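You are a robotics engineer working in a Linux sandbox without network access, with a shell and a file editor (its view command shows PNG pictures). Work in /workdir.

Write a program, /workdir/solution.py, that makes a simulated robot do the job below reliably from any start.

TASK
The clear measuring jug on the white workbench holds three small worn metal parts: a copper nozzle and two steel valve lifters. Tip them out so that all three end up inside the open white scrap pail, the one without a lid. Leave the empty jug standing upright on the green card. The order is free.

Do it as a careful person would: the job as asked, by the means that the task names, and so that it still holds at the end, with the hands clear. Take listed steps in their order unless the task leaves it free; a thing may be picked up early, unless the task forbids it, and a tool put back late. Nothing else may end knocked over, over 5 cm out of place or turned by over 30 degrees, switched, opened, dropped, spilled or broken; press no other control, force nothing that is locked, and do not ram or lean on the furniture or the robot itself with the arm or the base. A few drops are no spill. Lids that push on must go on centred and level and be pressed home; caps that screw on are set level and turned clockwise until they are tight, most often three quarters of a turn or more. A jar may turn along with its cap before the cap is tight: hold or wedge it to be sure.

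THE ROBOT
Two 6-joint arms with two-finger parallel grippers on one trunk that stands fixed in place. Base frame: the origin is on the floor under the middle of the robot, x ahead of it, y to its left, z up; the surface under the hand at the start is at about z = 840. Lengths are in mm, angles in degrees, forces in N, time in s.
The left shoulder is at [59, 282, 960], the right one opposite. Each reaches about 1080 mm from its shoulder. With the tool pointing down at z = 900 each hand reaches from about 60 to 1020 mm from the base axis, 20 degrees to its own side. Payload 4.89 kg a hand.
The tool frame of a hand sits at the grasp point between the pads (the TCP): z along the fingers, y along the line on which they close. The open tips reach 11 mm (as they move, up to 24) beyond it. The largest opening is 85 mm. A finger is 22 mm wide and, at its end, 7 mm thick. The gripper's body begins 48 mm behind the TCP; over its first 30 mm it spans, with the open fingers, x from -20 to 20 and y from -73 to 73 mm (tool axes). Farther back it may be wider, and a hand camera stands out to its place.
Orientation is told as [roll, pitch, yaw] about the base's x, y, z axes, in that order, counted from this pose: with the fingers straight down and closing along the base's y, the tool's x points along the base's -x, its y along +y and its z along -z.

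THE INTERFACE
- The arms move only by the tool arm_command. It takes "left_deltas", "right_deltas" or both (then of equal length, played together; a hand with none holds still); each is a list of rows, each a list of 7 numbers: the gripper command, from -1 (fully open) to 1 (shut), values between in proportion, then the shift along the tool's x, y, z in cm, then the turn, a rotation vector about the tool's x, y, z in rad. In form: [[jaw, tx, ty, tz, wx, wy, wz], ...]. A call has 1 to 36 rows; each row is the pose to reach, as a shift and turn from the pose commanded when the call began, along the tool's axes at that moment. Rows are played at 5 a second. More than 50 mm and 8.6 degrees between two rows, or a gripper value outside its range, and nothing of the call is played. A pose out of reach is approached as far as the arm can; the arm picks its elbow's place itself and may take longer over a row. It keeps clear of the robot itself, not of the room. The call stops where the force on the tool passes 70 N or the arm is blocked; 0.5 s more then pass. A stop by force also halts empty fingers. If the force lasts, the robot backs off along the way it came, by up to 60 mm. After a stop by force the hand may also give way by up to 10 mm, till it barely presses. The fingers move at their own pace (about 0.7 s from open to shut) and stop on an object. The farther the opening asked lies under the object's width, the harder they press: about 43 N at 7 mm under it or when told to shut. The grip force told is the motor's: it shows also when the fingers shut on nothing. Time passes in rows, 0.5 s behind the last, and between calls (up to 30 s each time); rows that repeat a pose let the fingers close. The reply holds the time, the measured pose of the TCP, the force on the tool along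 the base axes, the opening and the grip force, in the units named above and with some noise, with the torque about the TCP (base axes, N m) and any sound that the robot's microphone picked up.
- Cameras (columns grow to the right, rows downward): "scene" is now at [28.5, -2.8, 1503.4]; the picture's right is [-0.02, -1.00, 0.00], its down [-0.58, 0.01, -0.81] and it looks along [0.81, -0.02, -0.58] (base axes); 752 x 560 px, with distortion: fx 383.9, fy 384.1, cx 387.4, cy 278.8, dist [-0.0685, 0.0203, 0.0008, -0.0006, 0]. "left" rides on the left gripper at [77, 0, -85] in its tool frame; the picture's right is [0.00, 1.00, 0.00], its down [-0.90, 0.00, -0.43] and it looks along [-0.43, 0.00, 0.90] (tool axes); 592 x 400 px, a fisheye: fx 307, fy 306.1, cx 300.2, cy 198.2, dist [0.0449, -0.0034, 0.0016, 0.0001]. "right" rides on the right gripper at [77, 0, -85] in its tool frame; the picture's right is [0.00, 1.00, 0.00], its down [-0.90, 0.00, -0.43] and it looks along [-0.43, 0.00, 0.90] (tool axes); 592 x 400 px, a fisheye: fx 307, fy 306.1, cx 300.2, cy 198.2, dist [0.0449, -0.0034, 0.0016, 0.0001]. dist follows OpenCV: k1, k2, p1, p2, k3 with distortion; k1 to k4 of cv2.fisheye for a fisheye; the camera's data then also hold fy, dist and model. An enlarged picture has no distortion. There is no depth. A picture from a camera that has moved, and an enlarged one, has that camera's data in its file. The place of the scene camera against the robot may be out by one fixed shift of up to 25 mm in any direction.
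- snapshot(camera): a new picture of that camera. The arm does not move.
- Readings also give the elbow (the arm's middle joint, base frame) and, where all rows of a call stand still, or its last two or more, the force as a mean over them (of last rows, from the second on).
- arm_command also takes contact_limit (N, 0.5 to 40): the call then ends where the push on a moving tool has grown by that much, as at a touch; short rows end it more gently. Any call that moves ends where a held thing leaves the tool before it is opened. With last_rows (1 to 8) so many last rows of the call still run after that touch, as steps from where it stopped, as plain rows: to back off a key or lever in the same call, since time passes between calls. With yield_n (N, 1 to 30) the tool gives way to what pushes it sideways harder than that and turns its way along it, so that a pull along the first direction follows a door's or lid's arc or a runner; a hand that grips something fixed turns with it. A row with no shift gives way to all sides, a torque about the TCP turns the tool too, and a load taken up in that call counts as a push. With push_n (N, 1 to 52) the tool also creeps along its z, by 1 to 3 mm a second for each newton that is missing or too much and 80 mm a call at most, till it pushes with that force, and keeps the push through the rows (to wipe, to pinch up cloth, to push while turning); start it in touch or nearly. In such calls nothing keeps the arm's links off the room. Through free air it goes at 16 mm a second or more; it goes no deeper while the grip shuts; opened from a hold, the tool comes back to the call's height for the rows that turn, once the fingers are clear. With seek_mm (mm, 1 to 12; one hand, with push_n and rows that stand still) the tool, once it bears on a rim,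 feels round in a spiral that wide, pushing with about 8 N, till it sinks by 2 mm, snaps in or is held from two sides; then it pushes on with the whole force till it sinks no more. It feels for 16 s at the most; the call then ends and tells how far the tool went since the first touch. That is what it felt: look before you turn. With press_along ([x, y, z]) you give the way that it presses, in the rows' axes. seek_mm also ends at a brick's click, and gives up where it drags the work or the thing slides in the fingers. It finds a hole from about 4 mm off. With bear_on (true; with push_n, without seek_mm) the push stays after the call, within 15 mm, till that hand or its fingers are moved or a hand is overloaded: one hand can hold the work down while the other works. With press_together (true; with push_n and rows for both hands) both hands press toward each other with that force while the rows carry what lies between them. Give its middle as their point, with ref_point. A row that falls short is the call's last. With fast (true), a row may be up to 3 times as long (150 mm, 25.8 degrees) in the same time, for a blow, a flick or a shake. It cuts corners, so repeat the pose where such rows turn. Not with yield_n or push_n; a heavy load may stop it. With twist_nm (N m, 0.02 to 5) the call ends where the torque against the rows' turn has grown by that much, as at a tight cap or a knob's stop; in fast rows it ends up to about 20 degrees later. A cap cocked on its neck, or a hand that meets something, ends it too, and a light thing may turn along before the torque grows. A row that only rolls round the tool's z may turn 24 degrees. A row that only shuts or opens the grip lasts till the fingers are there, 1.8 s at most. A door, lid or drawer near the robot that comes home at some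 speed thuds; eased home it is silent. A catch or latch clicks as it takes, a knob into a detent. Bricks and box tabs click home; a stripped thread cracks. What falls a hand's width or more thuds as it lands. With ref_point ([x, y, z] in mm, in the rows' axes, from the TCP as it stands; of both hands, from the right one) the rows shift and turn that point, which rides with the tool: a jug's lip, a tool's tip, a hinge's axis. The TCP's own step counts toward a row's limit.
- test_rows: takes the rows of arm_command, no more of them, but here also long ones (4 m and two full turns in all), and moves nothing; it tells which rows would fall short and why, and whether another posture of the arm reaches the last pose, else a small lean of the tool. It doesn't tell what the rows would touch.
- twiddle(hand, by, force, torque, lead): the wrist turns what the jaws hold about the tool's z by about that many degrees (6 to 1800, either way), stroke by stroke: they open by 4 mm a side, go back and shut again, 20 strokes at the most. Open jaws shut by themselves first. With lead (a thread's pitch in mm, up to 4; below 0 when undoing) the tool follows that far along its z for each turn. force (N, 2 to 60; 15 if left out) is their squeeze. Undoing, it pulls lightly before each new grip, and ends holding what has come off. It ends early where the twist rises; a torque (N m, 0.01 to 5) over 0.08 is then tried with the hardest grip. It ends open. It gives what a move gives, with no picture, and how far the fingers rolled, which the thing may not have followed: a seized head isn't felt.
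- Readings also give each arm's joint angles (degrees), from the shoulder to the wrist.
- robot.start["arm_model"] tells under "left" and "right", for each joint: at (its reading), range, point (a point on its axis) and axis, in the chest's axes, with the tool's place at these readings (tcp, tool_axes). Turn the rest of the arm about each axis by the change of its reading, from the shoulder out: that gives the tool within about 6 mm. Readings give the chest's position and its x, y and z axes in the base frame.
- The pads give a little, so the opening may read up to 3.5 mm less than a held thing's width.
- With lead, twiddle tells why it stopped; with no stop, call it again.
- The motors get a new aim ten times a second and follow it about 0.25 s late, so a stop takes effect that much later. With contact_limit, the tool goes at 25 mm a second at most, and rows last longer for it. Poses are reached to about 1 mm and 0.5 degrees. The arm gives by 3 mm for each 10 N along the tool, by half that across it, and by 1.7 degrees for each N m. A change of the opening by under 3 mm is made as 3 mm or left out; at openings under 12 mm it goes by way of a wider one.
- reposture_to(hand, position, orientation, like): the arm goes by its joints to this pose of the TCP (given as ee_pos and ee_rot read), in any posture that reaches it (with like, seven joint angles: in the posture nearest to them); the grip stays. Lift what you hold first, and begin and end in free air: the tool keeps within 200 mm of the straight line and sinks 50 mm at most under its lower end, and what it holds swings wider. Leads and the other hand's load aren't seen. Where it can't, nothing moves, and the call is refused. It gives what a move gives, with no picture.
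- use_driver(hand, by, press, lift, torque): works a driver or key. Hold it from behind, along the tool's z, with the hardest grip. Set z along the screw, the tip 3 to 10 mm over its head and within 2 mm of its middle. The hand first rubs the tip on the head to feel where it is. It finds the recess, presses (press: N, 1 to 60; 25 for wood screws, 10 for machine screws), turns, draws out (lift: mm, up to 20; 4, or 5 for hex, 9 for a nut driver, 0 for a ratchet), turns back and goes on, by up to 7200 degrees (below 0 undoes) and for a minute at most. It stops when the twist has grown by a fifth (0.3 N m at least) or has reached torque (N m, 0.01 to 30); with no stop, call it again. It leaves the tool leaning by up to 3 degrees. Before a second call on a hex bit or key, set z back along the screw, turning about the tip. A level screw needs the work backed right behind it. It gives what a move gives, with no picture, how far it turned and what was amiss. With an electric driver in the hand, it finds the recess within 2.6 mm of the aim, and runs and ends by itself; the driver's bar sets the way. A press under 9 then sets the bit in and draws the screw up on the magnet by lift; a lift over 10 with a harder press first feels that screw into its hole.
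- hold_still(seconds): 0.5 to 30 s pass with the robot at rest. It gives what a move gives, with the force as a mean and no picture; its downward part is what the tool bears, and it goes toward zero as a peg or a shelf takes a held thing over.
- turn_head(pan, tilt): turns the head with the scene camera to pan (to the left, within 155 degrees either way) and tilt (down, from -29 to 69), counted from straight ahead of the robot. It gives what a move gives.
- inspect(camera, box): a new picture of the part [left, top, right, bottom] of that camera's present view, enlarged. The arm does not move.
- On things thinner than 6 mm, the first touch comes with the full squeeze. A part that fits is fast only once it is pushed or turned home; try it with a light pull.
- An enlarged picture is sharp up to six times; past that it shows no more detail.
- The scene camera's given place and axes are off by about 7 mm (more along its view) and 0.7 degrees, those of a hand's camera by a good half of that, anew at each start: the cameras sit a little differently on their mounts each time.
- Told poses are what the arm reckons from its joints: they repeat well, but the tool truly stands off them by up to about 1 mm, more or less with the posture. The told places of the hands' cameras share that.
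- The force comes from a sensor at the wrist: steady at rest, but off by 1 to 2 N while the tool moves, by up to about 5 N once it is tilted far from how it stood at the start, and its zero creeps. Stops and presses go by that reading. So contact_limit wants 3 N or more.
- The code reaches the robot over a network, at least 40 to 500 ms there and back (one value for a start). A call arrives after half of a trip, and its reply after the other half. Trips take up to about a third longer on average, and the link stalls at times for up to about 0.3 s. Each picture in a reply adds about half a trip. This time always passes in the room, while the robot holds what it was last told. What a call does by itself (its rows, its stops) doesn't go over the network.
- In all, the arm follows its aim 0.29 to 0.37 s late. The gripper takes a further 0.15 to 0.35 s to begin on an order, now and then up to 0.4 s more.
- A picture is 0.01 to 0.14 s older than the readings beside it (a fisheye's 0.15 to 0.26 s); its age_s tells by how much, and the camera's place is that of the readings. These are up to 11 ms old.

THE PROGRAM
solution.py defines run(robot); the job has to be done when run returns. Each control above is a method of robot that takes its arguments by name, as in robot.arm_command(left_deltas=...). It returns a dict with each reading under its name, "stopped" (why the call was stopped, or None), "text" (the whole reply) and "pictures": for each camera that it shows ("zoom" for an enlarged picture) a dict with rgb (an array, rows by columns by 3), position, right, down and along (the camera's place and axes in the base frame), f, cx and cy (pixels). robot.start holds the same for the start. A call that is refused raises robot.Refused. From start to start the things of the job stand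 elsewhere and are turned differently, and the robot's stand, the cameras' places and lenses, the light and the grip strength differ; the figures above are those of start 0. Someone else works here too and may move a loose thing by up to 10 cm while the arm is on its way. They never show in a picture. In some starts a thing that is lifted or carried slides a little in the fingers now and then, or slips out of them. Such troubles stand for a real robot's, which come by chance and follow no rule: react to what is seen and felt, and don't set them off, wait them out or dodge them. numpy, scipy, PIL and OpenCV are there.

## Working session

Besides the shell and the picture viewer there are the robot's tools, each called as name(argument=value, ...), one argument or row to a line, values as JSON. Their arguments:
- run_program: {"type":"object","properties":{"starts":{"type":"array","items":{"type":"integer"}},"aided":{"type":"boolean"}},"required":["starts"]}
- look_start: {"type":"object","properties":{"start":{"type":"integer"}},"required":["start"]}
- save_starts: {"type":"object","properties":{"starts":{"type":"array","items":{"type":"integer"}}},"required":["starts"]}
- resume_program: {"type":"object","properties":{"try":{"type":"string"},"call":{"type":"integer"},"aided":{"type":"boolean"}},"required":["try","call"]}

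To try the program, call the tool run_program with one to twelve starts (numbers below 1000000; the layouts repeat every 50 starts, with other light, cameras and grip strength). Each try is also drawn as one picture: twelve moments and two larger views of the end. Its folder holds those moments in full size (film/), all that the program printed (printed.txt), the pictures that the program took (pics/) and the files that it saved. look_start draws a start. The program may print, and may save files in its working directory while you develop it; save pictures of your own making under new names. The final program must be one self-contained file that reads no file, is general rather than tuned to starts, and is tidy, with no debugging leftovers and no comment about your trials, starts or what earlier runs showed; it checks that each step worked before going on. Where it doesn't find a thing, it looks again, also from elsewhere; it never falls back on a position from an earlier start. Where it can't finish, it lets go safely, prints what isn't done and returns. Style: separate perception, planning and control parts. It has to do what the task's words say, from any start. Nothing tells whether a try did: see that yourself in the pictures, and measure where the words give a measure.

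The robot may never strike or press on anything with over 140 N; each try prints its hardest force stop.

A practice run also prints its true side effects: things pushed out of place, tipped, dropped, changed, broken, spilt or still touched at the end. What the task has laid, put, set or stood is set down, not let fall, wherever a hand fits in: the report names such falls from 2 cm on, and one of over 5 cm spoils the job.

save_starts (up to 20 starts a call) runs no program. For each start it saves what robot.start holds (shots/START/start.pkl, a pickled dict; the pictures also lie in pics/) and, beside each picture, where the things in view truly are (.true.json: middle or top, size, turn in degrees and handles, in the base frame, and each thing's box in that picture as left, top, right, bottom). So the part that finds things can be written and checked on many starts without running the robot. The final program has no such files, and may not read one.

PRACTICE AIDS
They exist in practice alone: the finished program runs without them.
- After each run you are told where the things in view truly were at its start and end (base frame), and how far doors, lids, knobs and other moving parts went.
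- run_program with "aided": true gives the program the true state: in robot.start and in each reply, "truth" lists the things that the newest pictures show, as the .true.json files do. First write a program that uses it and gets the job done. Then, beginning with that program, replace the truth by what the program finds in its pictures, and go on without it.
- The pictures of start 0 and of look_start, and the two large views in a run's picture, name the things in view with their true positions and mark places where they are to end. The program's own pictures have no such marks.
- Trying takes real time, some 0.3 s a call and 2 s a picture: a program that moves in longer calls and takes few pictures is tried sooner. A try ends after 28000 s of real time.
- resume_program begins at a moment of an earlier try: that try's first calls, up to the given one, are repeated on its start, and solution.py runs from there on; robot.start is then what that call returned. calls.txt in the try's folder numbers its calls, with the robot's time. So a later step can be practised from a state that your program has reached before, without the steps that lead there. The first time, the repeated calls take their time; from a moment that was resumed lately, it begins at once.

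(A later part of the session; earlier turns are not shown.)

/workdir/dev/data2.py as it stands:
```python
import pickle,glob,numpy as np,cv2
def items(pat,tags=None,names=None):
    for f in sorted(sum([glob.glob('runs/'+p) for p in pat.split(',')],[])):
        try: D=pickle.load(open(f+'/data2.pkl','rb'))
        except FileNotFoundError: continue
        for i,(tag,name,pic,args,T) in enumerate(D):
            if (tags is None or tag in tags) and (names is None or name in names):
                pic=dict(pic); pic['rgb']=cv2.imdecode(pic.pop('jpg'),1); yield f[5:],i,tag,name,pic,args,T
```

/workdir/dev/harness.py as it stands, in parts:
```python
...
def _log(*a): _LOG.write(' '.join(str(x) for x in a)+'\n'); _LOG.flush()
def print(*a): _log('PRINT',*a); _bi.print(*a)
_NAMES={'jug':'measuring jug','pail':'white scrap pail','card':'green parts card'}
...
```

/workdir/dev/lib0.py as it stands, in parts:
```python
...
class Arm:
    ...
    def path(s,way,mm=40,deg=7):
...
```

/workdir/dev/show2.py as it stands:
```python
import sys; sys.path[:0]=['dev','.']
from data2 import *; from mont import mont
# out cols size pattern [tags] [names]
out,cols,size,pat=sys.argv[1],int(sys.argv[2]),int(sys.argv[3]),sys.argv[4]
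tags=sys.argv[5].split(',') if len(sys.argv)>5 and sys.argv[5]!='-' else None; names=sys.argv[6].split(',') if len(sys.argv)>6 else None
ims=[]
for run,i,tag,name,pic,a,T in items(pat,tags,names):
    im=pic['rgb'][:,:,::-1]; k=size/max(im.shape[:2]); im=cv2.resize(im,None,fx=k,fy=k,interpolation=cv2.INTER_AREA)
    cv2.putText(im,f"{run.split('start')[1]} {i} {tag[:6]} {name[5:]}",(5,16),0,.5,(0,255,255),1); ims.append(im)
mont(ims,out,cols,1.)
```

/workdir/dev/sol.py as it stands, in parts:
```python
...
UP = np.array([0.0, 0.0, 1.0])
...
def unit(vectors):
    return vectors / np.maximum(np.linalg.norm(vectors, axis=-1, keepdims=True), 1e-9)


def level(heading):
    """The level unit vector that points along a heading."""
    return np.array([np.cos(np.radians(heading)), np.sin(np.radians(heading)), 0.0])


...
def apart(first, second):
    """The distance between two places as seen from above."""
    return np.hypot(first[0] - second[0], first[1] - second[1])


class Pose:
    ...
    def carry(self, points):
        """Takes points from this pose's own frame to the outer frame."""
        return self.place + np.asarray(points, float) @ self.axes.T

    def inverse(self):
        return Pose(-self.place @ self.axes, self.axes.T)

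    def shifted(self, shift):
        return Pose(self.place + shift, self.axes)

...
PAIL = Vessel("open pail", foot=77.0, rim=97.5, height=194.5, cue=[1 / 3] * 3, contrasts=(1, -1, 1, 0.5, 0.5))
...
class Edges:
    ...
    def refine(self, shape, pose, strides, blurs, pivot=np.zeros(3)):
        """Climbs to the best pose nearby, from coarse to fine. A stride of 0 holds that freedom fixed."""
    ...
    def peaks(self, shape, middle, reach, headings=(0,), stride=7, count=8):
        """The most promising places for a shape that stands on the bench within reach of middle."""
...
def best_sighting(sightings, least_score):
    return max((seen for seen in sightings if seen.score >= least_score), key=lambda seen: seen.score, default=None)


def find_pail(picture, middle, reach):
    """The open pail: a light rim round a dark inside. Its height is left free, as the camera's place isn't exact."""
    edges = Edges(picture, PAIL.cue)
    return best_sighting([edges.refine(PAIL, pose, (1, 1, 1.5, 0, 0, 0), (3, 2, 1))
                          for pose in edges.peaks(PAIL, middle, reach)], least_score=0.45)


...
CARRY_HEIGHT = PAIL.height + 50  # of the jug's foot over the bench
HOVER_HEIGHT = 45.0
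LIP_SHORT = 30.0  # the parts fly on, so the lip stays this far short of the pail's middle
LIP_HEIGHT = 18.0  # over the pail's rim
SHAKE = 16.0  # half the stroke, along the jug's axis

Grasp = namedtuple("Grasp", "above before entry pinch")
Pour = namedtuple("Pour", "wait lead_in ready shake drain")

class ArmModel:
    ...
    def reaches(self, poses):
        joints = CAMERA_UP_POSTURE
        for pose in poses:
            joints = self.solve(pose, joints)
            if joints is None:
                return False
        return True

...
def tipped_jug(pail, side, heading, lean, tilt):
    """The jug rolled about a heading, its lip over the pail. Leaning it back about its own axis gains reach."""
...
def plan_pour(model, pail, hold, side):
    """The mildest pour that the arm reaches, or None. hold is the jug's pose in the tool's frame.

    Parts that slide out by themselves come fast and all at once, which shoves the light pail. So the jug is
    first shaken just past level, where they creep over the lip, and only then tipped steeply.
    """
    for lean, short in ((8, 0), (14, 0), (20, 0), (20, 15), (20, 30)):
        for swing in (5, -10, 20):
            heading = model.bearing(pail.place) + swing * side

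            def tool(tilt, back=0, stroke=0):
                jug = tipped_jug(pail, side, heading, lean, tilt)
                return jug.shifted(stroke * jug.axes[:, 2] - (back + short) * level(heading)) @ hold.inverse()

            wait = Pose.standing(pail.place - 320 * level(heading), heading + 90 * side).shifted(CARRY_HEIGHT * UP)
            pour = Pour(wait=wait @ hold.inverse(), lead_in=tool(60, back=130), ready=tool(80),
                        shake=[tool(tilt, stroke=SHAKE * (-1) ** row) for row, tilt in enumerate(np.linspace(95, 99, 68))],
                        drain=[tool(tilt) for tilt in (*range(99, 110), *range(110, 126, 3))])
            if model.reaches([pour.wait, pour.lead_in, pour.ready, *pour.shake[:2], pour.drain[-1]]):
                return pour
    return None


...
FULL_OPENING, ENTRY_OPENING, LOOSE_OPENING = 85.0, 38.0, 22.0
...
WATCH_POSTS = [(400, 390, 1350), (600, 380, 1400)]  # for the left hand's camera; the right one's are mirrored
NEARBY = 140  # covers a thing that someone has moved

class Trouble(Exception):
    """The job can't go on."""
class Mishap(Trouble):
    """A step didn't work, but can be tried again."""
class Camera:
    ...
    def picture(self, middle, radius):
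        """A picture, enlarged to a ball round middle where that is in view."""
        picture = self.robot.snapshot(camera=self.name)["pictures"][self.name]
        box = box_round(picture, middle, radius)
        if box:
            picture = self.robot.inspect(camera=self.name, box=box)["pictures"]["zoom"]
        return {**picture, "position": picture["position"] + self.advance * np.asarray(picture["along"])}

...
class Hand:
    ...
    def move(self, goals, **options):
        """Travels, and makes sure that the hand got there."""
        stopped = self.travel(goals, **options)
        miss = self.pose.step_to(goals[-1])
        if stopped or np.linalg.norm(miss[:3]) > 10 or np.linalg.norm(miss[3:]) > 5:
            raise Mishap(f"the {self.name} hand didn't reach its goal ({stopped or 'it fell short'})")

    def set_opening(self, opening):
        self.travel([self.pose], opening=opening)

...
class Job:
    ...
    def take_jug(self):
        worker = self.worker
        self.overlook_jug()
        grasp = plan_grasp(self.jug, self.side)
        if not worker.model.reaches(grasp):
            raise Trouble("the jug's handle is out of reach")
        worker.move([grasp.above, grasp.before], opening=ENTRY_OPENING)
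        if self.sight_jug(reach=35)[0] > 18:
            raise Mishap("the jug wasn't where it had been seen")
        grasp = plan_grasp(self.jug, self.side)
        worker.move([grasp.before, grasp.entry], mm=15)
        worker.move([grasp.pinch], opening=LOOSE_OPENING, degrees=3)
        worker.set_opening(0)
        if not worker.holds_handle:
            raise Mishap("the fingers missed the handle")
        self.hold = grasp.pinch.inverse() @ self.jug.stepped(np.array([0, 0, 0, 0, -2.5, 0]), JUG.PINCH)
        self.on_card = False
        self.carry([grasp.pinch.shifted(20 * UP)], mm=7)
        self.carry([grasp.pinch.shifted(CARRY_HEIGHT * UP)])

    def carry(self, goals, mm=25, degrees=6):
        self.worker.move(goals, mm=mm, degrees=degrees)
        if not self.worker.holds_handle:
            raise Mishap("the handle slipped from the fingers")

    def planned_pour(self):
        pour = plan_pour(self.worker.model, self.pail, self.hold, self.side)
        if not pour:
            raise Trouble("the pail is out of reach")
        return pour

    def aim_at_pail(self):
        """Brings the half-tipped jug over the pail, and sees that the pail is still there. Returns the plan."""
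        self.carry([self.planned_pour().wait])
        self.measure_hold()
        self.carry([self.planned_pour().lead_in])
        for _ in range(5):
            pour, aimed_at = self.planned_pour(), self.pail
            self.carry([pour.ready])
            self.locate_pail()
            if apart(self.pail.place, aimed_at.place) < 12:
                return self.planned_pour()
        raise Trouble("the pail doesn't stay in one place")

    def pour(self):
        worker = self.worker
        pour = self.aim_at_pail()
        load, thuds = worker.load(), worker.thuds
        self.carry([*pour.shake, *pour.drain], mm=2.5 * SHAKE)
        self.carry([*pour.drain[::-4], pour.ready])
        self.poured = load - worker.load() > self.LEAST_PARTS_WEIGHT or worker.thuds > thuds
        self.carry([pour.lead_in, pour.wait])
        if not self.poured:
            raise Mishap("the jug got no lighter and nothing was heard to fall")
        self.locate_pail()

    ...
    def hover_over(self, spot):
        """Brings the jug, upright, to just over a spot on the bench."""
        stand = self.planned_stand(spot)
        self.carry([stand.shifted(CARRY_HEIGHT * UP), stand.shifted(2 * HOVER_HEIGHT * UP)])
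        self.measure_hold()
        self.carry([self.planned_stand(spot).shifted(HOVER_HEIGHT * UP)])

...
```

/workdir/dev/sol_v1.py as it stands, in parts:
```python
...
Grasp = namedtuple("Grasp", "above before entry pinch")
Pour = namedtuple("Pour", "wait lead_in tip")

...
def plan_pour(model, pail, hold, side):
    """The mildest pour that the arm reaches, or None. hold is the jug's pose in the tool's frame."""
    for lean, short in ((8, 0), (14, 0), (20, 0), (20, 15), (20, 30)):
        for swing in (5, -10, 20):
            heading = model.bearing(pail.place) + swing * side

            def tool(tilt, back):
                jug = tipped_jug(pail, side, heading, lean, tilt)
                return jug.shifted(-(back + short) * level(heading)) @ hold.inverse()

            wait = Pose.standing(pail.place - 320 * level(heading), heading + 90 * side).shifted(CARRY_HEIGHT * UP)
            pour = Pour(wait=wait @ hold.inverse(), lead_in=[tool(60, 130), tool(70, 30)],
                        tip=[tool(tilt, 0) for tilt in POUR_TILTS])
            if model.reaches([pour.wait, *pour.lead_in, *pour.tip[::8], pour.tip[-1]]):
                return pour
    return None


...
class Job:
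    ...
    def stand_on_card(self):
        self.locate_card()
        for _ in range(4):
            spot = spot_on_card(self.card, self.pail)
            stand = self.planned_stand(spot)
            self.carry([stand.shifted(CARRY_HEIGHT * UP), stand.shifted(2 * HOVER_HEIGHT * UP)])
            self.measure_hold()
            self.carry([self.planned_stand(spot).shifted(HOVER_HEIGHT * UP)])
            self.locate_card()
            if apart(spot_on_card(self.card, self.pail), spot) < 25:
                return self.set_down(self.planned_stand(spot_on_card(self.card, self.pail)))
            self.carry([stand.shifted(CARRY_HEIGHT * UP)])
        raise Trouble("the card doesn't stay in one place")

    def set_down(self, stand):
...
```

run_program(
  starts=[74,75,76,77,78,79,80,81,82,83,84,105],
  aided=true,
)

```text
start 74: the program ran to its end; ended at 109 s after 76 calls; force stops 0; side effects: none; picture: runs/022_start74/film.png
truly, at the start (base frame, mm): torch nozzle middle [750.0, 205.0, 870.0], turned -45.0 degrees; white scrap pail middle [975.0, 99.0, 937.0], turned -117.0 degrees; valve lifter middle [737.0, 253.0, 869.0], turned -45.0 degrees; valve lifter middle [779.0, 239.0, 869.0], turned -45.0 degrees; measuring jug middle [746.0, 244.0, 912.0], turned 135.0 degrees; green parts card middle [593.0, 14.0, 840.0], turned -28.0 degrees
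truly, at the end (base frame, mm): white scrap pail middle [973.0, 96.0, 937.0], turned -118.0 degrees; measuring jug middle [597.0, 28.0, 913.0], turned 78.0 degrees; green parts card middle [593.0, 14.0, 840.0], turned -28.0 degrees; black bottle cap middle [892.0, 417.0, 1152.0], turned -82.0 degrees
truly, parts that move: first aid cabinet door turns from 0 (shut) to 105 (open) degrees: 0 at the start, 0 to 0 on the way, 0 at the end; engine fan turns from 0 (shut) to 360 (open) degrees: -0 at the start, -0 to -0 on the way, -0 at the end
Done: the jug stands empty on the card.

start 75: the program ran to its end; ended at 122 s after 76 calls; force stops 0; side effects: none; picture: runs/022_start75/film.png
truly, at the start (base frame, mm): torch nozzle middle [750.0, 205.0, 870.0], turned -45.0 degrees; white scrap pail middle [975.0, 99.0, 937.0], turned -117.0 degrees; valve lifter middle [737.0, 253.0, 869.0], turned -45.0 degrees; valve lifter middle [779.0, 239.0, 869.0], turned -45.0 degrees; measuring jug middle [746.0, 244.0, 912.0], turned 135.0 degrees; green parts card middle [588.0, 88.0, 840.0], turned 55.0 degrees
truly, at the end (base frame, mm): white scrap pail middle [971.0, 70.0, 937.0], turned -113.0 degrees; measuring jug middle [591.0, 105.0, 913.0], turned 85.0 degrees; green parts card middle [588.0, 88.0, 840.0], turned 54.0 degrees; black bottle cap middle [892.0, 417.0, 1152.0], turned -82.0 degrees
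truly, parts that move: first aid cabinet door turns from 0 (shut) to 105 (open) degrees: 0 at the start, 0 to 0 on the way, 0 at the end
Done: the jug stands empty on the card.

start 76: the program ran to its end; ended at 119 s after 76 calls; force stops 0; side effects: none; picture: runs/022_start76/film.png
truly, at the start (base frame, mm): torch nozzle middle [749.0, 205.0, 870.0], turned -45.0 degrees; white scrap pail middle [975.0, 99.0, 937.0], turned -117.0 degrees; valve lifter middle [737.0, 253.0, 869.0], turned -45.0 degrees; valve lifter middle [779.0, 239.0, 869.0], turned -45.0 degrees; measuring jug middle [746.0, 244.0, 912.0], turned 135.0 degrees; green parts card middle [629.0, -47.0, 840.0], turned -76.0 degrees
truly, at the end (base frame, mm): white scrap pail middle [974.0, 93.0, 937.0], turned -116.0 degrees; measuring jug middle [628.0, -39.0, 913.0], turned 73.0 degrees; green parts card middle [629.0, -47.0, 840.0], turned -76.0 degrees; black bottle cap middle [891.0, 418.0, 1152.0], turned -82.0 degrees
truly, parts that move: first aid cabinet door turns from 0 (shut) to 105 (open) degrees: 0 at the start, 0 to 0 on the way, 0 at the end
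Done: the jug stands empty on the card.

start 77: the program ran to its end; ended at 128 s after 72 calls; force stops 0; side effects: none; picture: runs/022_start77/film.png
truly, at the start (base frame, mm): torch nozzle middle [749.0, 135.0, 870.0], turned -45.0 degrees; white scrap pail middle [975.0, 29.0, 937.0], turned -117.0 degrees; valve lifter middle [737.0, 183.0, 869.0], turned -45.0 degrees; valve lifter middle [779.0, 169.0, 869.0], turned -45.0 degrees; measuring jug middle [746.0, 173.0, 912.0], turned 135.0 degrees; green parts card middle [596.0, 21.0, 840.0], turned 175.0 degrees
truly, at the end (base frame, mm): white scrap pail middle [985.0, 16.0, 937.0], turned -117.0 degrees; measuring jug middle [600.0, 32.0, 913.0], turned 81.0 degrees; green parts card middle [596.0, 21.0, 840.0], turned 175.0 degrees; black bottle cap middle [891.0, 347.0, 1152.0], turned -82.0 degrees
Done: the jug stands empty on the card.

start 78: the program ran to its end; ended at 140 s after 72 calls; force stops 0; side effects: none; picture: runs/022_start78/film.png
truly, at the start (base frame, mm): torch nozzle middle [750.0, 134.0, 870.0], turned -45.0 degrees; white scrap pail middle [975.0, 28.0, 937.0], turned -117.0 degrees; valve lifter middle [737.0, 182.0, 869.0], turned -45.0 degrees; valve lifter middle [779.0, 168.0, 869.0], turned -45.0 degrees; measuring jug middle [746.0, 173.0, 912.0], turned 135.0 degrees; green parts card middle [607.0, -52.0, 840.0], turned 108.0 degrees
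truly, at the end (base frame, mm): white scrap pail middle [965.0, 15.0, 937.0], turned -116.0 degrees; measuring jug middle [605.0, -50.0, 913.0], turned 73.0 degrees; green parts card middle [607.0, -52.0, 840.0], turned 108.0 degrees; black bottle cap middle [892.0, 347.0, 1152.0], turned -82.0 degrees
Done: the jug stands empty on the card.

start 79: the program ran to its end; ended at 121 s after 76 calls; force stops 0; side effects: none; picture: runs/022_start79/film.png
truly, at the start (base frame, mm): torch nozzle middle [714.0, 170.0, 870.0], turned -45.0 degrees; white scrap pail middle [940.0, 64.0, 937.0], turned -117.0 degrees; valve lifter middle [701.0, 218.0, 869.0], turned -45.0 degrees; valve lifter middle [744.0, 204.0, 869.0], turned -45.0 degrees; measuring jug middle [711.0, 208.0, 912.0], turned 135.0 degrees; green parts card middle [614.0, 52.0, 840.0], turned 96.0 degrees
truly, at the end (base frame, mm): white scrap pail middle [940.0, 62.0, 937.0], turned -117.0 degrees; measuring jug middle [617.0, 62.0, 913.0], turned 85.0 degrees; green parts card middle [614.0, 52.0, 840.0], turned 96.0 degrees; black bottle cap middle [856.0, 382.0, 1152.0], turned -82.0 degrees; cola bottle middle [856.0, 382.0, 992.0], turned -82.0 degrees
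truly, parts that move: first aid cabinet door turns from 0 (shut) to 105 (open) degrees: 0 at the start, 0 to 0 on the way, 0 at the end
Done: the jug stands empty on the card.

start 80: the program ran to its end; ended at 123 s after 76 calls; force stops 0; side effects: none; picture: runs/022_start80/film.png
truly, at the start (base frame, mm): torch nozzle middle [714.0, 170.0, 870.0], turned -45.0 degrees; white scrap pail middle [940.0, 64.0, 937.0], turned -117.0 degrees; valve lifter middle [701.0, 218.0, 869.0], turned -45.0 degrees; valve lifter middle [744.0, 204.0, 869.0], turned -45.0 degrees; measuring jug middle [711.0, 209.0, 912.0], turned 135.0 degrees; green parts card middle [611.0, -90.0, 840.0], turned -66.0 degrees
truly, at the end (base frame, mm): white scrap pail middle [938.0, 62.0, 937.0], turned -117.0 degrees; measuring jug middle [609.0, -88.0, 913.0], turned 72.0 degrees; green parts card middle [611.0, -91.0, 840.0], turned -66.0 degrees; black bottle cap middle [856.0, 382.0, 1152.0], turned -82.0 degrees; cola bottle middle [856.0, 382.0, 992.0], turned -82.0 degrees
truly, parts that move: first aid cabinet door turns from 0 (shut) to 105 (open) degrees: 0 at the start, 0 to 0 on the way, 0 at the end
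Done: the jug stands empty on the card.

start 81: the program ran to its end; ended at 118 s after 72 calls; force stops 0; side effects: none; picture: runs/022_start81/film.png
truly, at the start (base frame, mm): torch nozzle middle [750.0, 205.0, 870.0], turned -45.0 degrees; white scrap pail middle [975.0, 99.0, 937.0], turned -117.0 degrees; valve lifter middle [737.0, 253.0, 869.0], turned -45.0 degrees; valve lifter middle [779.0, 239.0, 869.0], turned -45.0 degrees; measuring jug middle [746.0, 244.0, 912.0], turned 135.0 degrees; green parts card middle [535.0, 49.0, 840.0], turned 149.0 degrees
truly, at the end (base frame, mm): white scrap pail middle [975.0, 91.0, 937.0], turned -118.0 degrees; measuring jug middle [541.0, 69.0, 913.0], turned 81.0 degrees; green parts card middle [535.0, 49.0, 840.0], turned 149.0 degrees; black bottle cap middle [892.0, 417.0, 1152.0], turned -82.0 degrees
truly, parts that move: first aid cabinet door turns from 0 (shut) to 105 (open) degrees: 0 at the start, 0 to 0 on the way, 0 at the end
Done: the jug stands empty on the card.

start 82: the program ran to its end; ended at 134 s after 82 calls; force stops 0; side effects: none; picture: runs/022_start82/film.png
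truly, at the start (base frame, mm): torch nozzle middle [714.0, 170.0, 870.0], turned -45.0 degrees; white scrap pail middle [940.0, 64.0, 937.0], turned -117.0 degrees; valve lifter middle [701.0, 218.0, 869.0], turned -45.0 degrees; valve lifter middle [744.0, 204.0, 869.0], turned -45.0 degrees; measuring jug middle [711.0, 209.0, 912.0], turned 135.0 degrees; green parts card middle [597.0, 19.0, 840.0], turned -109.0 degrees
truly, at the end (base frame, mm): white scrap pail middle [929.0, 32.0, 937.0], turned -117.0 degrees; measuring jug middle [598.0, 34.0, 913.0], turned 76.0 degrees; green parts card middle [598.0, 20.0, 840.0], turned -110.0 degrees; black bottle cap middle [856.0, 382.0, 1152.0], turned -82.0 degrees; cola bottle middle [856.0, 382.0, 992.0], turned -82.0 degrees
truly, parts that move: first aid cabinet door turns from 0 (shut) to 105 (open) degrees: 0 at the start, 0 to 0 on the way, 0 at the end
Done: the jug stands empty on the card.

start 83: the program ran to its end; ended at 108 s after 79 calls; force stops 0; side effects: none; picture: runs/022_start83/film.png
truly, at the start (base frame, mm): torch nozzle middle [750.0, 134.0, 870.0], turned -45.0 degrees; white scrap pail middle [975.0, 28.0, 937.0], turned -117.0 degrees; valve lifter middle [737.0, 182.0, 869.0], turned -45.0 degrees; valve lifter middle [779.0, 168.0, 869.0], turned -45.0 degrees; measuring jug middle [746.0, 173.0, 912.0], turned 135.0 degrees; green parts card middle [644.0, 28.0, 840.0], turned 138.0 degrees
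truly, at the end (base frame, mm): white scrap pail middle [963.0, 9.0, 937.0], turned -116.0 degrees; measuring jug middle [646.0, 34.0, 913.0], turned 82.0 degrees; green parts card middle [644.0, 28.0, 840.0], turned 138.0 degrees; black bottle cap middle [892.0, 347.0, 1152.0], turned -82.0 degrees
truly, parts that move: engine fan turns from 0 (shut) to 360 (open) degrees: -0 at the start, -0 to -0 on the way, -0 at the end
Done: the jug stands empty on the card.

start 84: the program ran to its end; ended at 113 s after 76 calls; force stops 0; side effects: none; picture: runs/022_start84/film.png
truly, at the start (base frame, mm): torch nozzle middle [750.0, 134.0, 870.0], turned -45.0 degrees; white scrap pail middle [975.0, 28.0, 937.0], turned -117.0 degrees; valve lifter middle [737.0, 182.0, 869.0], turned -45.0 degrees; valve lifter middle [779.0, 168.0, 869.0], turned -45.0 degrees; measuring jug middle [746.0, 173.0, 912.0], turned 135.0 degrees; green parts card middle [548.0, 25.0, 840.0], turned -106.0 degrees
truly, at the end (base frame, mm): white scrap pail middle [972.0, 23.0, 937.0], turned -117.0 degrees; measuring jug middle [551.0, 34.0, 913.0], turned 79.0 degrees; green parts card middle [548.0, 25.0, 840.0], turned -106.0 degrees; black bottle cap middle [892.0, 347.0, 1152.0], turned -82.0 degrees
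Done: the jug stands empty on the card.

start 105: the program ran to its end; ended at 125 s after 99 calls; force stops 0; side effects: none; picture: runs/022_start105/film.png
truly, at the start (base frame, mm): torch nozzle middle [785.0, 170.0, 870.0], turned -45.0 degrees; white scrap pail middle [1011.0, 64.0, 937.0], turned -117.0 degrees; valve lifter middle [772.0, 218.0, 869.0], turned -45.0 degrees; valve lifter middle [815.0, 204.0, 869.0], turned -45.0 degrees; measuring jug middle [782.0, 208.0, 912.0], turned 135.0 degrees; green parts card middle [573.0, 42.0, 840.0], turned 60.0 degrees
truly, at the end (base frame, mm): white scrap pail middle [1015.0, 23.0, 937.0], turned -110.0 degrees; measuring jug middle [578.0, 54.0, 913.0], turned 81.0 degrees; green parts card middle [573.0, 42.0, 840.0], turned 60.0 degrees; black bottle cap middle [927.0, 382.0, 1152.0], turned -82.0 degrees
Done: the jug stands empty on the card.
```

```bash
cd /workdir; python3 dev/sum2.py '022_*' | cut -c5-200; for d in runs/022_*; do t0=$(grep " load " $d/log.txt | head -1 | awk '{print $NF}'); t1=$(grep heard $d/log.txt | awk '{print $4}' | tr '\n' ','); python3 -c "print([round(t-$t0) for t in [$t1]],end=' ')"; done; grep -h darkness runs/022_*/log.txt | awk '{printf "%s ",$2}'
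```

```text
start105 dW [2.2] dT -0.04 shove [  4. -41.] 41 axis [-1. -4.] box [13.  2.] tilt 0 min [0.0, 0.66, 0.41, 0.32] [] []
start74 dW [2.7] dT -0.04 shove [-2. -3.] 4 axis [1. 0.] box [-3. 14.] tilt 0 min [0.65, 0.71, 0.47, 0.34] [] []
start75 dW [2.9] dT -0.05 shove [ -4. -29.] 29 axis [3. 0.] box [16.  8.] tilt 0 min [0.68, 0.74, 0.43, 0.3] [] []
start76 dW [2.6] dT -0.08 shove [-1. -6.] 6 axis [ 4. -7.] box [-8.  1.] tilt 0 min [0.68, 0.71, 0.43, 0.37] [] []
start77 dW [2.1] dT -0.09 shove [ 10. -13.] 16 axis [-2.  3.] box [ -3. -11.] tilt 0 min [0.66, 0.68, 0.45, 0.33] [] []
start78 dW [2.1] dT -0.05 shove [-10. -13.] 16 axis [-9. 10.] box [3. 1.] tilt 0 min [0.61, 0.76, 0.43, 0.32] [] []
start79 dW [2.3] dT -0.06 shove [0. 0.] 0 axis [-5. -1.] box [10. -4.] tilt 0 min [0.67, 0.72, 0.47, 0.32] [] []
start80 dW [2.8] dT -0.05 shove [-2. -2.] 3 axis [  7. -10.] box [-4. -1.] tilt 0 min [0.63, 0.83, 0.43, 0.33] [] []
start81 dW [2.4] dT -0.06 shove [ 0. -8.] 8 axis [-0. -7.] box [  5. -20.] tilt 0 min [0.66, 0.69, 0.45, 0.34] [] []
start82 dW [1.7] dT -0.06 shove [-11. -32.] 34 axis [ 1. -3.] box [-13.  -5.] tilt 0 min [0.65, 0.7, 0.46, 0.29] [] []
start83 dW [2.4] dT -0.05 shove [-12. -19.] 22 axis [-6.  6.] box [ 3. -6.] tilt 0 min [0.63, 0.77, 0.45, 0.29] [] []
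start84 dW [2.3] dT -0.09 shove [-3. -5.] 6 axis [5. 2.] box [-9.  0.] tilt 0 min [0.61, 0.73, 0.4, 0.33] [] []
e mean 15.5 max 41 [ 0.  3.  4.  6.  6.  8. 16. 16. 22. 29. 34. 41.]
[8] [8] [8] [8, 16] [8] [8] [8] [8] [8] [8] [8] [8] 0.24 0.21 0.24 0.27 0.23 0.19 0.30 0.16 0.23 0.24 0.31 0.32 
```

```bash
cd /workdir; sed -n '/^pour/,/^stand/p' runs/022_start105/log.txt | cut -c1-130; python3 dev/show2.py v/pl.png 6 250 '022_start105' pour find_pail
```

```text
pour t 36.1
   find_held_jug 0.32 [685.  116.4] slide [1.0, -0.0, 3.0, -0.1, -6.6, 2.7] errH [11.7 -2.   6.3] errC [13.  -2.7  6.2] tilt 0.7/1
   find_pail 0.66 [1014.   51.] err [  3. -13.] z 9.0 (0.2s)
   find_pail 0.61 [1016.   53.] err [  5. -11.] z 7.5 (0.2s)
   find_pail 0.52 [1025.   66.] err [14.  2.] z 1.5 (0.2s)
   find_pail 0.65 [1011.   50.] err [  0. -14.] z 10.5 (0.2s)
   find_pail 0.62 [1015.   53.] err [  4. -11.] z 7.5 (0.2s)
    load 4.1 gap 9.7 23.8 [991.9, 144.3, 1201.7] F [1.1, -2.7, -4.1] T [-0.08, 0.01, 0.43] t 60.4
  ## MOVED white scrap pail [1011.0, 64.0, 937.0] [1015.0, 23.0, 937.0] -117.0 -110.0
  .. arm_command t 68.3  ['heard: thud, thud, thud']
    load 1.9 gap 9.2 24.1 [994.6, 146.7, 1202.9] F [0.7, -3.2, -1.9] T [-0.04, -0.12, 0.51] t 84.9
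   find_pail 0.51 [1032.   26.] err [17.  3.] z 0.0 (0.2s)
   find_pail NONE   (0.2s)
   find_pail 0.60 [1018.   11.] err [  3. -12.] z 13.5 (0.2s)
   find_pail 0.58 [1018.   10.] err [  3. -13.] z 12.0 (0.1s)
stand_on_card t 95.0
```

View /workdir/v/pl.png

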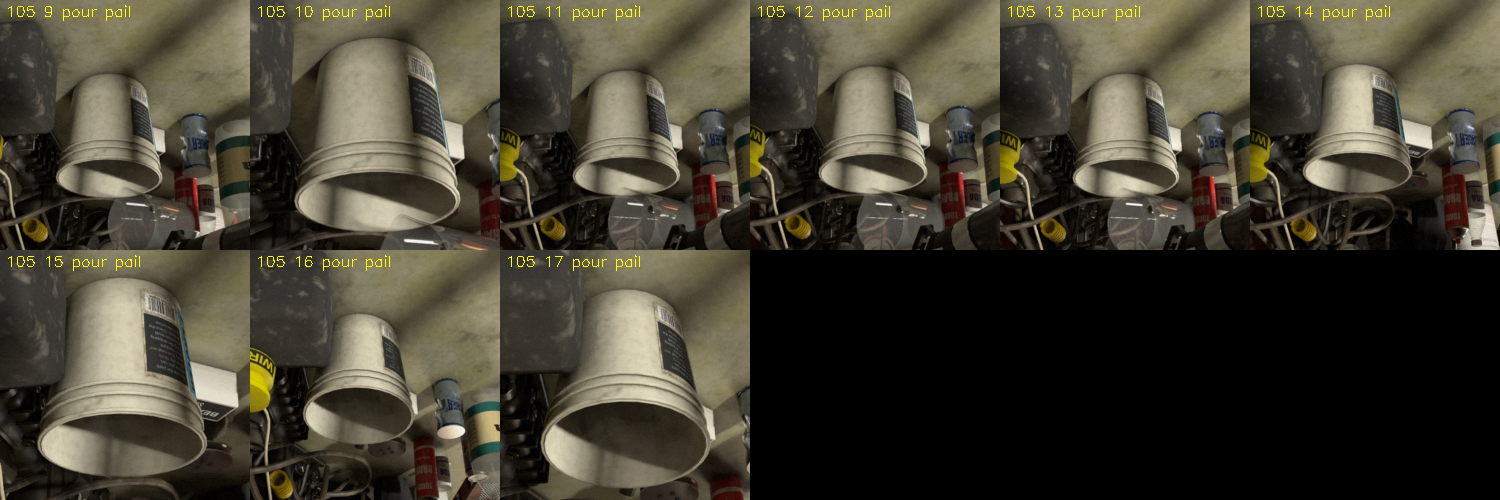

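```bash
cd /workdir; python3 - <<'E'
s=open('dev/sol.py').read()
def rep(a,b):
    global s
    assert s.count(a)==1,(s.count(a),a); s=s.replace(a,b)
rep('''    return best_sighting([edges.refine(PAIL, pose, (1, 1, 1.5, 0, 0, 0), (3, 2, 1))
                          for pose in edges.peaks(PAIL, middle, reach)], least_score=0.45)''','''    poses = [pose.shifted(depth * unit(pose.carry(PAIL.height / 2 * UP) - picture["position"]))
             for pose in edges.peaks(PAIL, middle, reach, count=6) for depth in (-24, 0, 24)]
    return best_sighting([edges.refine(PAIL, pose, (1, 1, 1.5, 0, 0, 0), (3, 2, 1)) for pose in poses], least_score=0.45)''')
rep('LIP_SHORT = 30.0','LIP_SHORT = 38.0')
rep('''SHAKE = 16.0  # half the stroke, along the jug's axis
''','''POUR_TILTS = [80, 84, 88, 92, 95, *np.arange(97, 110, 0.5), 111, 113, 115, 118, 121, 124]  # slow where parts slide
''')
rep('"wait lead_in ready shake drain")','"wait lead_in tip")')
rep('''            def tool(tilt, back=0, stroke=0):
                jug = tipped_jug(pail, side, heading, lean, tilt)
                return jug.shifted(stroke * jug.axes[:, 2] - (back + short) * level(heading)) @ hold.inverse()
''','''            def tool(tilt, back=0):
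                jug = tipped_jug(pail, side, heading, lean, tilt)
                return jug.shifted(-(back + short) * level(heading)) @ hold.inverse()
''')
i=s.index('            pour = Pour(wait='); j=s.index('                return pour')
s=s[:i]+'''            pour = Pour(wait @ hold.inverse(), lead_in=tool(60, back=130), tip=[tool(tilt) for tilt in POUR_TILTS])
            if model.reaches([pour.wait, pour.lead_in, *pour.tip[::8], pour.tip[-1]]):
'''+s[j:]
i=s.index('    """The mildest pour'); j=s.index('    for lean, short in')
s=s[:i]+'''    """The mildest pour that the arm reaches, or None. hold is the jug's pose in the tool's frame."""
'''+s[j:]
rep("self.carry([pour.ready])","self.carry(pour.tip[:1])")
rep('''        self.carry([*pour.shake, *pour.drain], mm=2.5 * SHAKE)
        self.carry([*pour.drain[::-4], pour.ready])
''','''        self.carry(pour.tip[1:])
        self.carry([*pour.tip[::-6], pour.tip[0]])
''')
rep("if apart(self.pail.place, aimed_at.place) < 12:","if apart(self.pail.place, aimed_at.place) < 25:")
open('dev/sol.py','w').write(s)
E
cat > dev/h4.py <<'E'
import sys; sys.path[:0]=['dev','.']
from data2 import *; import sol, sol_v1, time
from multiprocessing import Pool
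cv2.setNumThreads(1)
def f(x):
    run,i,tag,name,pic,a,T=x; out=[]
    for m in (sol_v1,sol):
        t=time.time(); r=m.find_pail(pic,*a); out+=[r.score if r else 0, np.hypot(*(r.pose.place-T['white scrap pail']['centre'])[:2]) if r else -1, time.time()-t]
    return run,i,tag,out
if __name__=='__main__':
    R=Pool(4).map(f,list(items('016_*,021_*,022_*',None,['find_pail'])))
    for tag in('prepare','pour'):
        Q=np.array([r[3] for r in R if r[2]==tag]); print(tag,len(Q),'min',Q.min(0).round(2),'mean',Q.mean(0).round(2),'max',Q.max(0).round(2))
    for r in R:
        if abs(r[3][0]-r[3][3])>.04: print(r[:3],np.round(r[3],2))
E
python3 dev/h4.py
```

```text
prepare 72 min [0.66 5.   0.22 0.66 5.   0.31] mean [ 0.72 19.39  0.42  0.72 18.11  0.61] max [ 0.77 42.05  0.63  0.77 39.04  0.96]
pour 115 min [ 0.   -1.    0.19  0.57  0.93  0.24] mean [0.66 7.45 0.31 0.67 7.9  0.5 ] max [ 0.71 17.26  0.4   0.71 15.42  0.64]
('021_start69', 1, 'prepare') [ 0.69 25.5   0.22  0.74 13.52  0.31]
('022_start105', 11, 'pour') [ 0.52 14.14  0.33  0.63 11.82  0.51]
('022_start105', 14, 'pour') [ 0.51 17.26  0.35  0.58 12.62  0.53]
('022_start105', 15, 'pour') [ 0.   -1.    0.25  0.57 13.53  0.4 ]
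('022_start82', 1, 'prepare') [ 0.67 19.42  0.33  0.73 13.41  0.55]
```

```bash
cd /workdir; python3 - <<'E'
s=open('dev/sol.py').read()
def rep(a,b):
    global s
    assert s.count(a)==1,(s.count(a),a); s=s.replace(a,b)
rep('''        worker.move([grasp.above, grasp.before], opening=ENTRY_OPENING)
''','''        worker.move([grasp.above], opening=ENTRY_OPENING)
        worker.move([grasp.before], contact_limit=BUMP)
''')
rep("worker.move([grasp.before, grasp.entry], mm=15)","worker.move([grasp.before, grasp.entry], contact_limit=BUMP)")
rep('''    def carry(self, goals, mm=25, degrees=6):
        self.worker.move(goals, mm=mm, degrees=degrees)
''','''    def carry(self, goals, mm=25, **options):
        """Moves the held jug, and makes sure that it is still held."""
        self.worker.move(goals, mm=mm, degrees=6, **options)
''')
rep('''        self.carry([stand.shifted(CARRY_HEIGHT * UP), stand.shifted(2 * HOVER_HEIGHT * UP)])
''','''        self.carry([stand.shifted(CARRY_HEIGHT * UP)])
        self.carry([stand.shifted(2 * HOVER_HEIGHT * UP)], contact_limit=BUMP)
''')
rep('''NEARBY = 140''','''BUMP = 10  # a force that ends a move which should be free
NEARBY = 140''')
open('dev/sol.py','w').write(s)
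E
cat > dev/x7.py <<'E'

def _once(cls,name,before=None,after=None,n=1):
    f=getattr(cls,name); c=[0]
    def g(s,*a,**k):
        c[0]+=1
        if c[0]==n and before: before(s)
        r=f(s,*a,**k)
        if c[0]==n and after: after(s)
        return r
    setattr(cls,name,g)
def _shift(attr,d):
    def f(s): _log('FAKE',attr,d); setattr(s,attr,getattr(s,attr).shifted(np.array([*d,0.])))
    return f
def _setup(robot):
    global POUR_TILTS
    robot.snapshot(camera='scene'); c=_T[_NAMES['card']]['centre'][:2]
    K={'A':(595,23),'B':(536,-1),'C':(675,-39),'D':(575,-93),'E':(558,60),'F':(500,76),'G':(786,57),'H':(617,-21)}
    k=min(K,key=lambda k:apart(K[k],c)); _log('SCENARIO',k)
    if k=='A':
        full=list(POUR_TILTS); POUR_TILTS=[80,84,88,91,93,94,95]; Job.LEAST_PARTS_WEIGHT=-9
        def back(s):
            global POUR_TILTS
            POUR_TILTS=full; Job.LEAST_PARTS_WEIGHT=1.2
        _once(Job,'check_result',before=back)
    if k=='B': _once(Job,'prepare',after=_shift('jug',(70,-70))); _once(Job,'overlook_jug',after=_shift('jug',(-60,-60)))
    if k=='C': _once(Job,'take_jug',after=_shift('pail',(-50,85))); _once(Job,'locate_card',after=_shift('card',(-70,70)),n=2)
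    if k=='D': _once(Job,'overlook_jug',after=_shift('jug',(85,-25)))
    if k=='E':
        def slip(s): s.worker.set_opening(30); s.worker.set_opening(0) if 0 else None; s.worker.opening=29.9
        _once(Job,'carry',after=slip)
    if k=='F': _once(Job,'sight_jug',after=_shift('jug',(-35,10)),n=2)
    if k=='G':
        def boom(s): raise Trouble('fake')
        _once(Job,'aim_at_pail',after=boom)
    if k=='H':
        def boom(s): s.carry(s.planned_pour().tip[:5]); raise Mishap('fake')
        _once(Job,'aim_at_pail',after=boom); _once(Job,'locate_card',after=_shift('card',(10,40)),n=2); _once(Job,'locate_card',after=_shift('card',(10,40)),n=3)
E
cat dev/sol.py dev/harness.py dev/x7.py > solution.py; python3 -c "import solution"; rm -f log.txt
```

```text
(no output)
```

run_program(
  starts=[100,101,102,103,104,106,107,108],
  aided=true,
)

```text
start 100: the program ran to its end; ended at 204 s after 140 calls; force stops 0; side effects: none; picture: runs/023_start100/film.png
truly, at the start (base frame, mm): torch nozzle middle [749.0, 205.0, 870.0], turned -45.0 degrees; white scrap pail middle [975.0, 99.0, 937.0], turned -117.0 degrees; valve lifter middle [737.0, 253.0, 869.0], turned -45.0 degrees; valve lifter middle [779.0, 239.0, 869.0], turned -45.0 degrees; measuring jug middle [746.0, 244.0, 912.0], turned 135.0 degrees; green parts card middle [595.0, 23.0, 840.0], turned -123.0 degrees
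truly, at the end (base frame, mm): white scrap pail middle [975.0, 89.0, 937.0], turned -116.0 degrees; measuring jug middle [602.0, 30.0, 913.0], turned 82.0 degrees; green parts card middle [595.0, 23.0, 840.0], turned -123.0 degrees; black bottle cap middle [891.0, 418.0, 1152.0], turned -82.0 degrees
truly, parts that move: first aid cabinet door turns from 0 (shut) to 105 (open) degrees: 0 at the start, 0 to 0 on the way, 0 at the end; engine fan turns from 0 (shut) to 360 (open) degrees: -0 at the start, -0 to -0 on the way, -0 at the end
Trying again: a part is still in the jug.
Done: the jug stands empty on the card.

start 101: the program ran to its end; ended at 37 s after 39 calls; force stops 0; side effects: none; picture: runs/023_start101/film.png
truly, at the start (base frame, mm): torch nozzle middle [714.0, 170.0, 870.0], turned -45.0 degrees; white scrap pail middle [940.0, 64.0, 937.0], turned -117.0 degrees; valve lifter middle [701.0, 218.0, 869.0], turned -45.0 degrees; valve lifter middle [744.0, 204.0, 869.0], turned -45.0 degrees; measuring jug middle [711.0, 208.0, 912.0], turned 135.0 degrees; green parts card middle [536.0, -1.0, 840.0], turned 5.0 degrees; black bottle cap middle [856.0, 382.0, 1152.0], turned -82.0 degrees
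truly, at the end (base frame, mm): torch nozzle middle [714.0, 170.0, 870.0], turned -45.0 degrees; white scrap pail middle [940.0, 64.0, 937.0], turned -117.0 degrees; valve lifter middle [701.0, 218.0, 869.0], turned -45.0 degrees; valve lifter middle [744.0, 204.0, 869.0], turned -45.0 degrees; measuring jug middle [711.0, 208.0, 912.0], turned 135.0 degrees; green parts card middle [536.0, -1.0, 840.0], turned 5.0 degrees; black bottle cap middle [856.0, 382.0, 1152.0], turned -82.0 degrees; cola bottle middle [856.0, 382.0, 992.0], turned -82.0 degrees
truly, parts that move: first aid cabinet door turns from 0 (shut) to 105 (open) degrees: 0 at the start, 0 to 0 on the way, 0 at the end
Stopped: the jug's handle is out of reach.
Not done: the parts aren't all tipped into the pail; the jug doesn't stand on the green card.

start 102: the program ran to its end; ended at 142 s after 99 calls; force stops 0; side effects: cola big tipped; cola big was pushed out of place; picture: runs/023_start102/film.png
truly, at the start (base frame, mm): torch nozzle middle [714.0, 170.0, 870.0], turned -45.0 degrees; white scrap pail middle [940.0, 64.0, 937.0], turned -117.0 degrees; valve lifter middle [701.0, 218.0, 869.0], turned -45.0 degrees; valve lifter middle [744.0, 204.0, 869.0], turned -45.0 degrees; measuring jug middle [711.0, 208.0, 912.0], turned 135.0 degrees; green parts card middle [675.0, -40.0, 840.0], turned 64.0 degrees
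truly, at the end (base frame, mm): white scrap pail middle [935.0, 46.0, 937.0], turned -114.0 degrees; measuring jug middle [675.0, -31.0, 913.0], turned 76.0 degrees; green parts card middle [675.0, -40.0, 840.0], turned 64.0 degrees
truly, parts that move: first aid cabinet door turns from 0 (shut) to 105 (open) degrees: 0 at the start, 0 to 0 on the way, 0 at the end; engine fan turns from 0 (shut) to 360 (open) degrees: -0 at the start, -0 to -0 on the way, -0 at the end
Trying again: the card wasn't where it had been seen.
Done: the jug stands empty on the card.

start 103: the program ran to its end; ended at 133 s after 85 calls; force stops 0; side effects: none; picture: runs/023_start103/film.png
truly, at the start (base frame, mm): torch nozzle middle [714.0, 170.0, 870.0], turned -45.0 degrees; white scrap pail middle [940.0, 64.0, 937.0], turned -117.0 degrees; valve lifter middle [701.0, 218.0, 869.0], turned -45.0 degrees; valve lifter middle [744.0, 204.0, 869.0], turned -45.0 degrees; measuring jug middle [711.0, 208.0, 912.0], turned 135.0 degrees; green parts card middle [575.0, -93.0, 840.0], turned 73.0 degrees
truly, at the end (base frame, mm): white scrap pail middle [938.0, 54.0, 937.0], turned -116.0 degrees; measuring jug middle [575.0, -90.0, 913.0], turned 70.0 degrees; green parts card middle [575.0, -93.0, 840.0], turned 74.0 degrees; black bottle cap middle [856.0, 382.0, 1152.0], turned -82.0 degrees; cola bottle middle [856.0, 382.0, 992.0], turned -82.0 degrees
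truly, parts that move: first aid cabinet door turns from 0 (shut) to 105 (open) degrees: 0 at the start, 0 to 0 on the way, 0 at the end
Trying again: the left hand didn't reach its goal (stopped in row 2 (left hand): the force on the tool changed by as much as was asked; the commanded pose now lies on the row's line, as far along as the tool got).
Done: the jug stands empty on the card.

start 104: the program ran to its end; ended at 194 s after 153 calls; force stops 0; side effects: jug tipped; jug was dropped, not set down; picture: runs/023_start104/film.png
truly, at the start (base frame, mm): torch nozzle middle [750.0, 134.0, 870.0], turned -45.0 degrees; white scrap pail middle [975.0, 28.0, 937.0], turned -117.0 degrees; valve lifter middle [737.0, 182.0, 869.0], turned -45.0 degrees; valve lifter middle [779.0, 168.0, 869.0], turned -45.0 degrees; measuring jug middle [746.0, 173.0, 912.0], turned 135.0 degrees; green parts card middle [558.0, 60.0, 840.0], turned 79.0 degrees
truly, at the end (base frame, mm): torch nozzle middle [676.0, 170.0, 852.0], turned -166.0 degrees; white scrap pail middle [975.0, 28.0, 937.0], turned -117.0 degrees; valve lifter middle [661.0, 168.0, 862.0], turned 13.0 degrees; valve lifter middle [694.0, 176.0, 854.0], turned -166.0 degrees; measuring jug middle [706.0, 141.0, 902.0], turned 17.0 degrees; green parts card middle [558.0, 60.0, 840.0], turned 79.0 degrees; black bottle cap middle [892.0, 347.0, 1152.0], turned -82.0 degrees
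Trying again: the handle slipped from the fingers.
Trying again: the left hand didn't reach its goal (it fell short).
Trying again: the left hand didn't reach its goal (it fell short).
Trying again: the left hand didn't reach its goal (it fell short).
Trying again: the left hand didn't reach its goal (it fell short).
Trying again: the left hand didn't reach its goal (it fell short).
Stopped: too many steps went wrong.
Not done: the parts aren't all tipped into the pail; the jug doesn't stand on the green card.

start 106: the program ran to its end; ended at 149 s after 91 calls; force stops 0; side effects: none; picture: runs/023_start106/film.png
truly, at the start (base frame, mm): torch nozzle middle [714.0, 170.0, 870.0], turned -45.0 degrees; white scrap pail middle [940.0, 64.0, 937.0], turned -117.0 degrees; valve lifter middle [701.0, 218.0, 869.0], turned -45.0 degrees; valve lifter middle [744.0, 204.0, 869.0], turned -45.0 degrees; measuring jug middle [711.0, 208.0, 912.0], turned 135.0 degrees; green parts card middle [500.0, 76.0, 840.0], turned 57.0 degrees
truly, at the end (base frame, mm): white scrap pail middle [935.0, 59.0, 937.0], turned -120.0 degrees; measuring jug middle [500.0, 84.0, 913.0], turned 79.0 degrees; green parts card middle [500.0, 76.0, 840.0], turned 57.0 degrees; black bottle cap middle [856.0, 382.0, 1152.0], turned -82.0 degrees; cola bottle middle [856.0, 382.0, 992.0], turned -82.0 degrees
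truly, parts that move: first aid cabinet door turns from 0 (shut) to 105 (open) degrees: 0 at the start, 0 to 0 on the way, 0 at the end; engine fan turns from 0 (shut) to 360 (open) degrees: -0 at the start, -0 to -0 on the way, -0 at the end
Trying again: the fingers missed the handle.
Done: the jug stands empty on the card.

start 107: the program ran to its end; ended at 101 s after 57 calls; force stops 0; side effects: none; picture: runs/023_start107/film.png
truly, at the start (base frame, mm): torch nozzle middle [749.0, 205.0, 870.0], turned -45.0 degrees; white scrap pail middle [975.0, 99.0, 937.0], turned -117.0 degrees; valve lifter middle [737.0, 253.0, 869.0], turned -45.0 degrees; valve lifter middle [779.0, 239.0, 869.0], turned -45.0 degrees; measuring jug middle [746.0, 244.0, 912.0], turned 135.0 degrees; green parts card middle [786.0, 57.0, 840.0], turned 43.0 degrees
truly, at the end (base frame, mm): torch nozzle middle [748.0, 191.0, 870.0], turned -84.0 degrees; white scrap pail middle [975.0, 99.0, 937.0], turned -117.0 degrees; valve lifter middle [760.0, 205.0, 869.0], turned -120.0 degrees; valve lifter middle [776.0, 192.0, 869.0], turned -27.0 degrees; measuring jug middle [758.0, 240.0, 912.0], turned 110.0 degrees; green parts card middle [786.0, 57.0, 840.0], turned 43.0 degrees; black bottle cap middle [891.0, 418.0, 1152.0], turned -82.0 degrees
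truly, parts that move: first aid cabinet door turns from 0 (shut) to 105 (open) degrees: 0 at the start, 0 to 0 on the way, 0 at the end
Stopped: fake.
Not done: the parts aren't all tipped into the pail; the jug doesn't stand on the green card.

start 108: the program ran to its end; ended at 193 s after 134 calls; force stops 0; side effects: none; picture: runs/023_start108/film.png
truly, at the start (base frame, mm): torch nozzle middle [714.0, 170.0, 870.0], turned -45.0 degrees; white scrap pail middle [940.0, 64.0, 937.0], turned -117.0 degrees; valve lifter middle [701.0, 218.0, 869.0], turned -45.0 degrees; valve lifter middle [744.0, 204.0, 869.0], turned -45.0 degrees; measuring jug middle [711.0, 209.0, 912.0], turned 135.0 degrees; green parts card middle [617.0, -20.0, 840.0], turned -178.0 degrees
truly, at the end (base frame, mm): white scrap pail middle [935.0, 44.0, 937.0], turned -107.0 degrees; measuring jug middle [610.0, -25.0, 913.0], turned 73.0 degrees; green parts card middle [617.0, -21.0, 840.0], turned -178.0 degrees; black bottle cap middle [856.0, 382.0, 1152.0], turned -82.0 degrees; cola bottle middle [856.0, 382.0, 992.0], turned -82.0 degrees
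truly, parts that move: first aid cabinet door turns from 0 (shut) to 105 (open) degrees: 0 at the start, 0 to 0 on the way, 0 at the end; engine fan turns from 0 (shut) to 360 (open) degrees: -0 at the start, -0 to -0 on the way, -0 at the end
Trying again: fake.
Trying again: the jug stands beside the card.
Done: the jug stands empty on the card.
```

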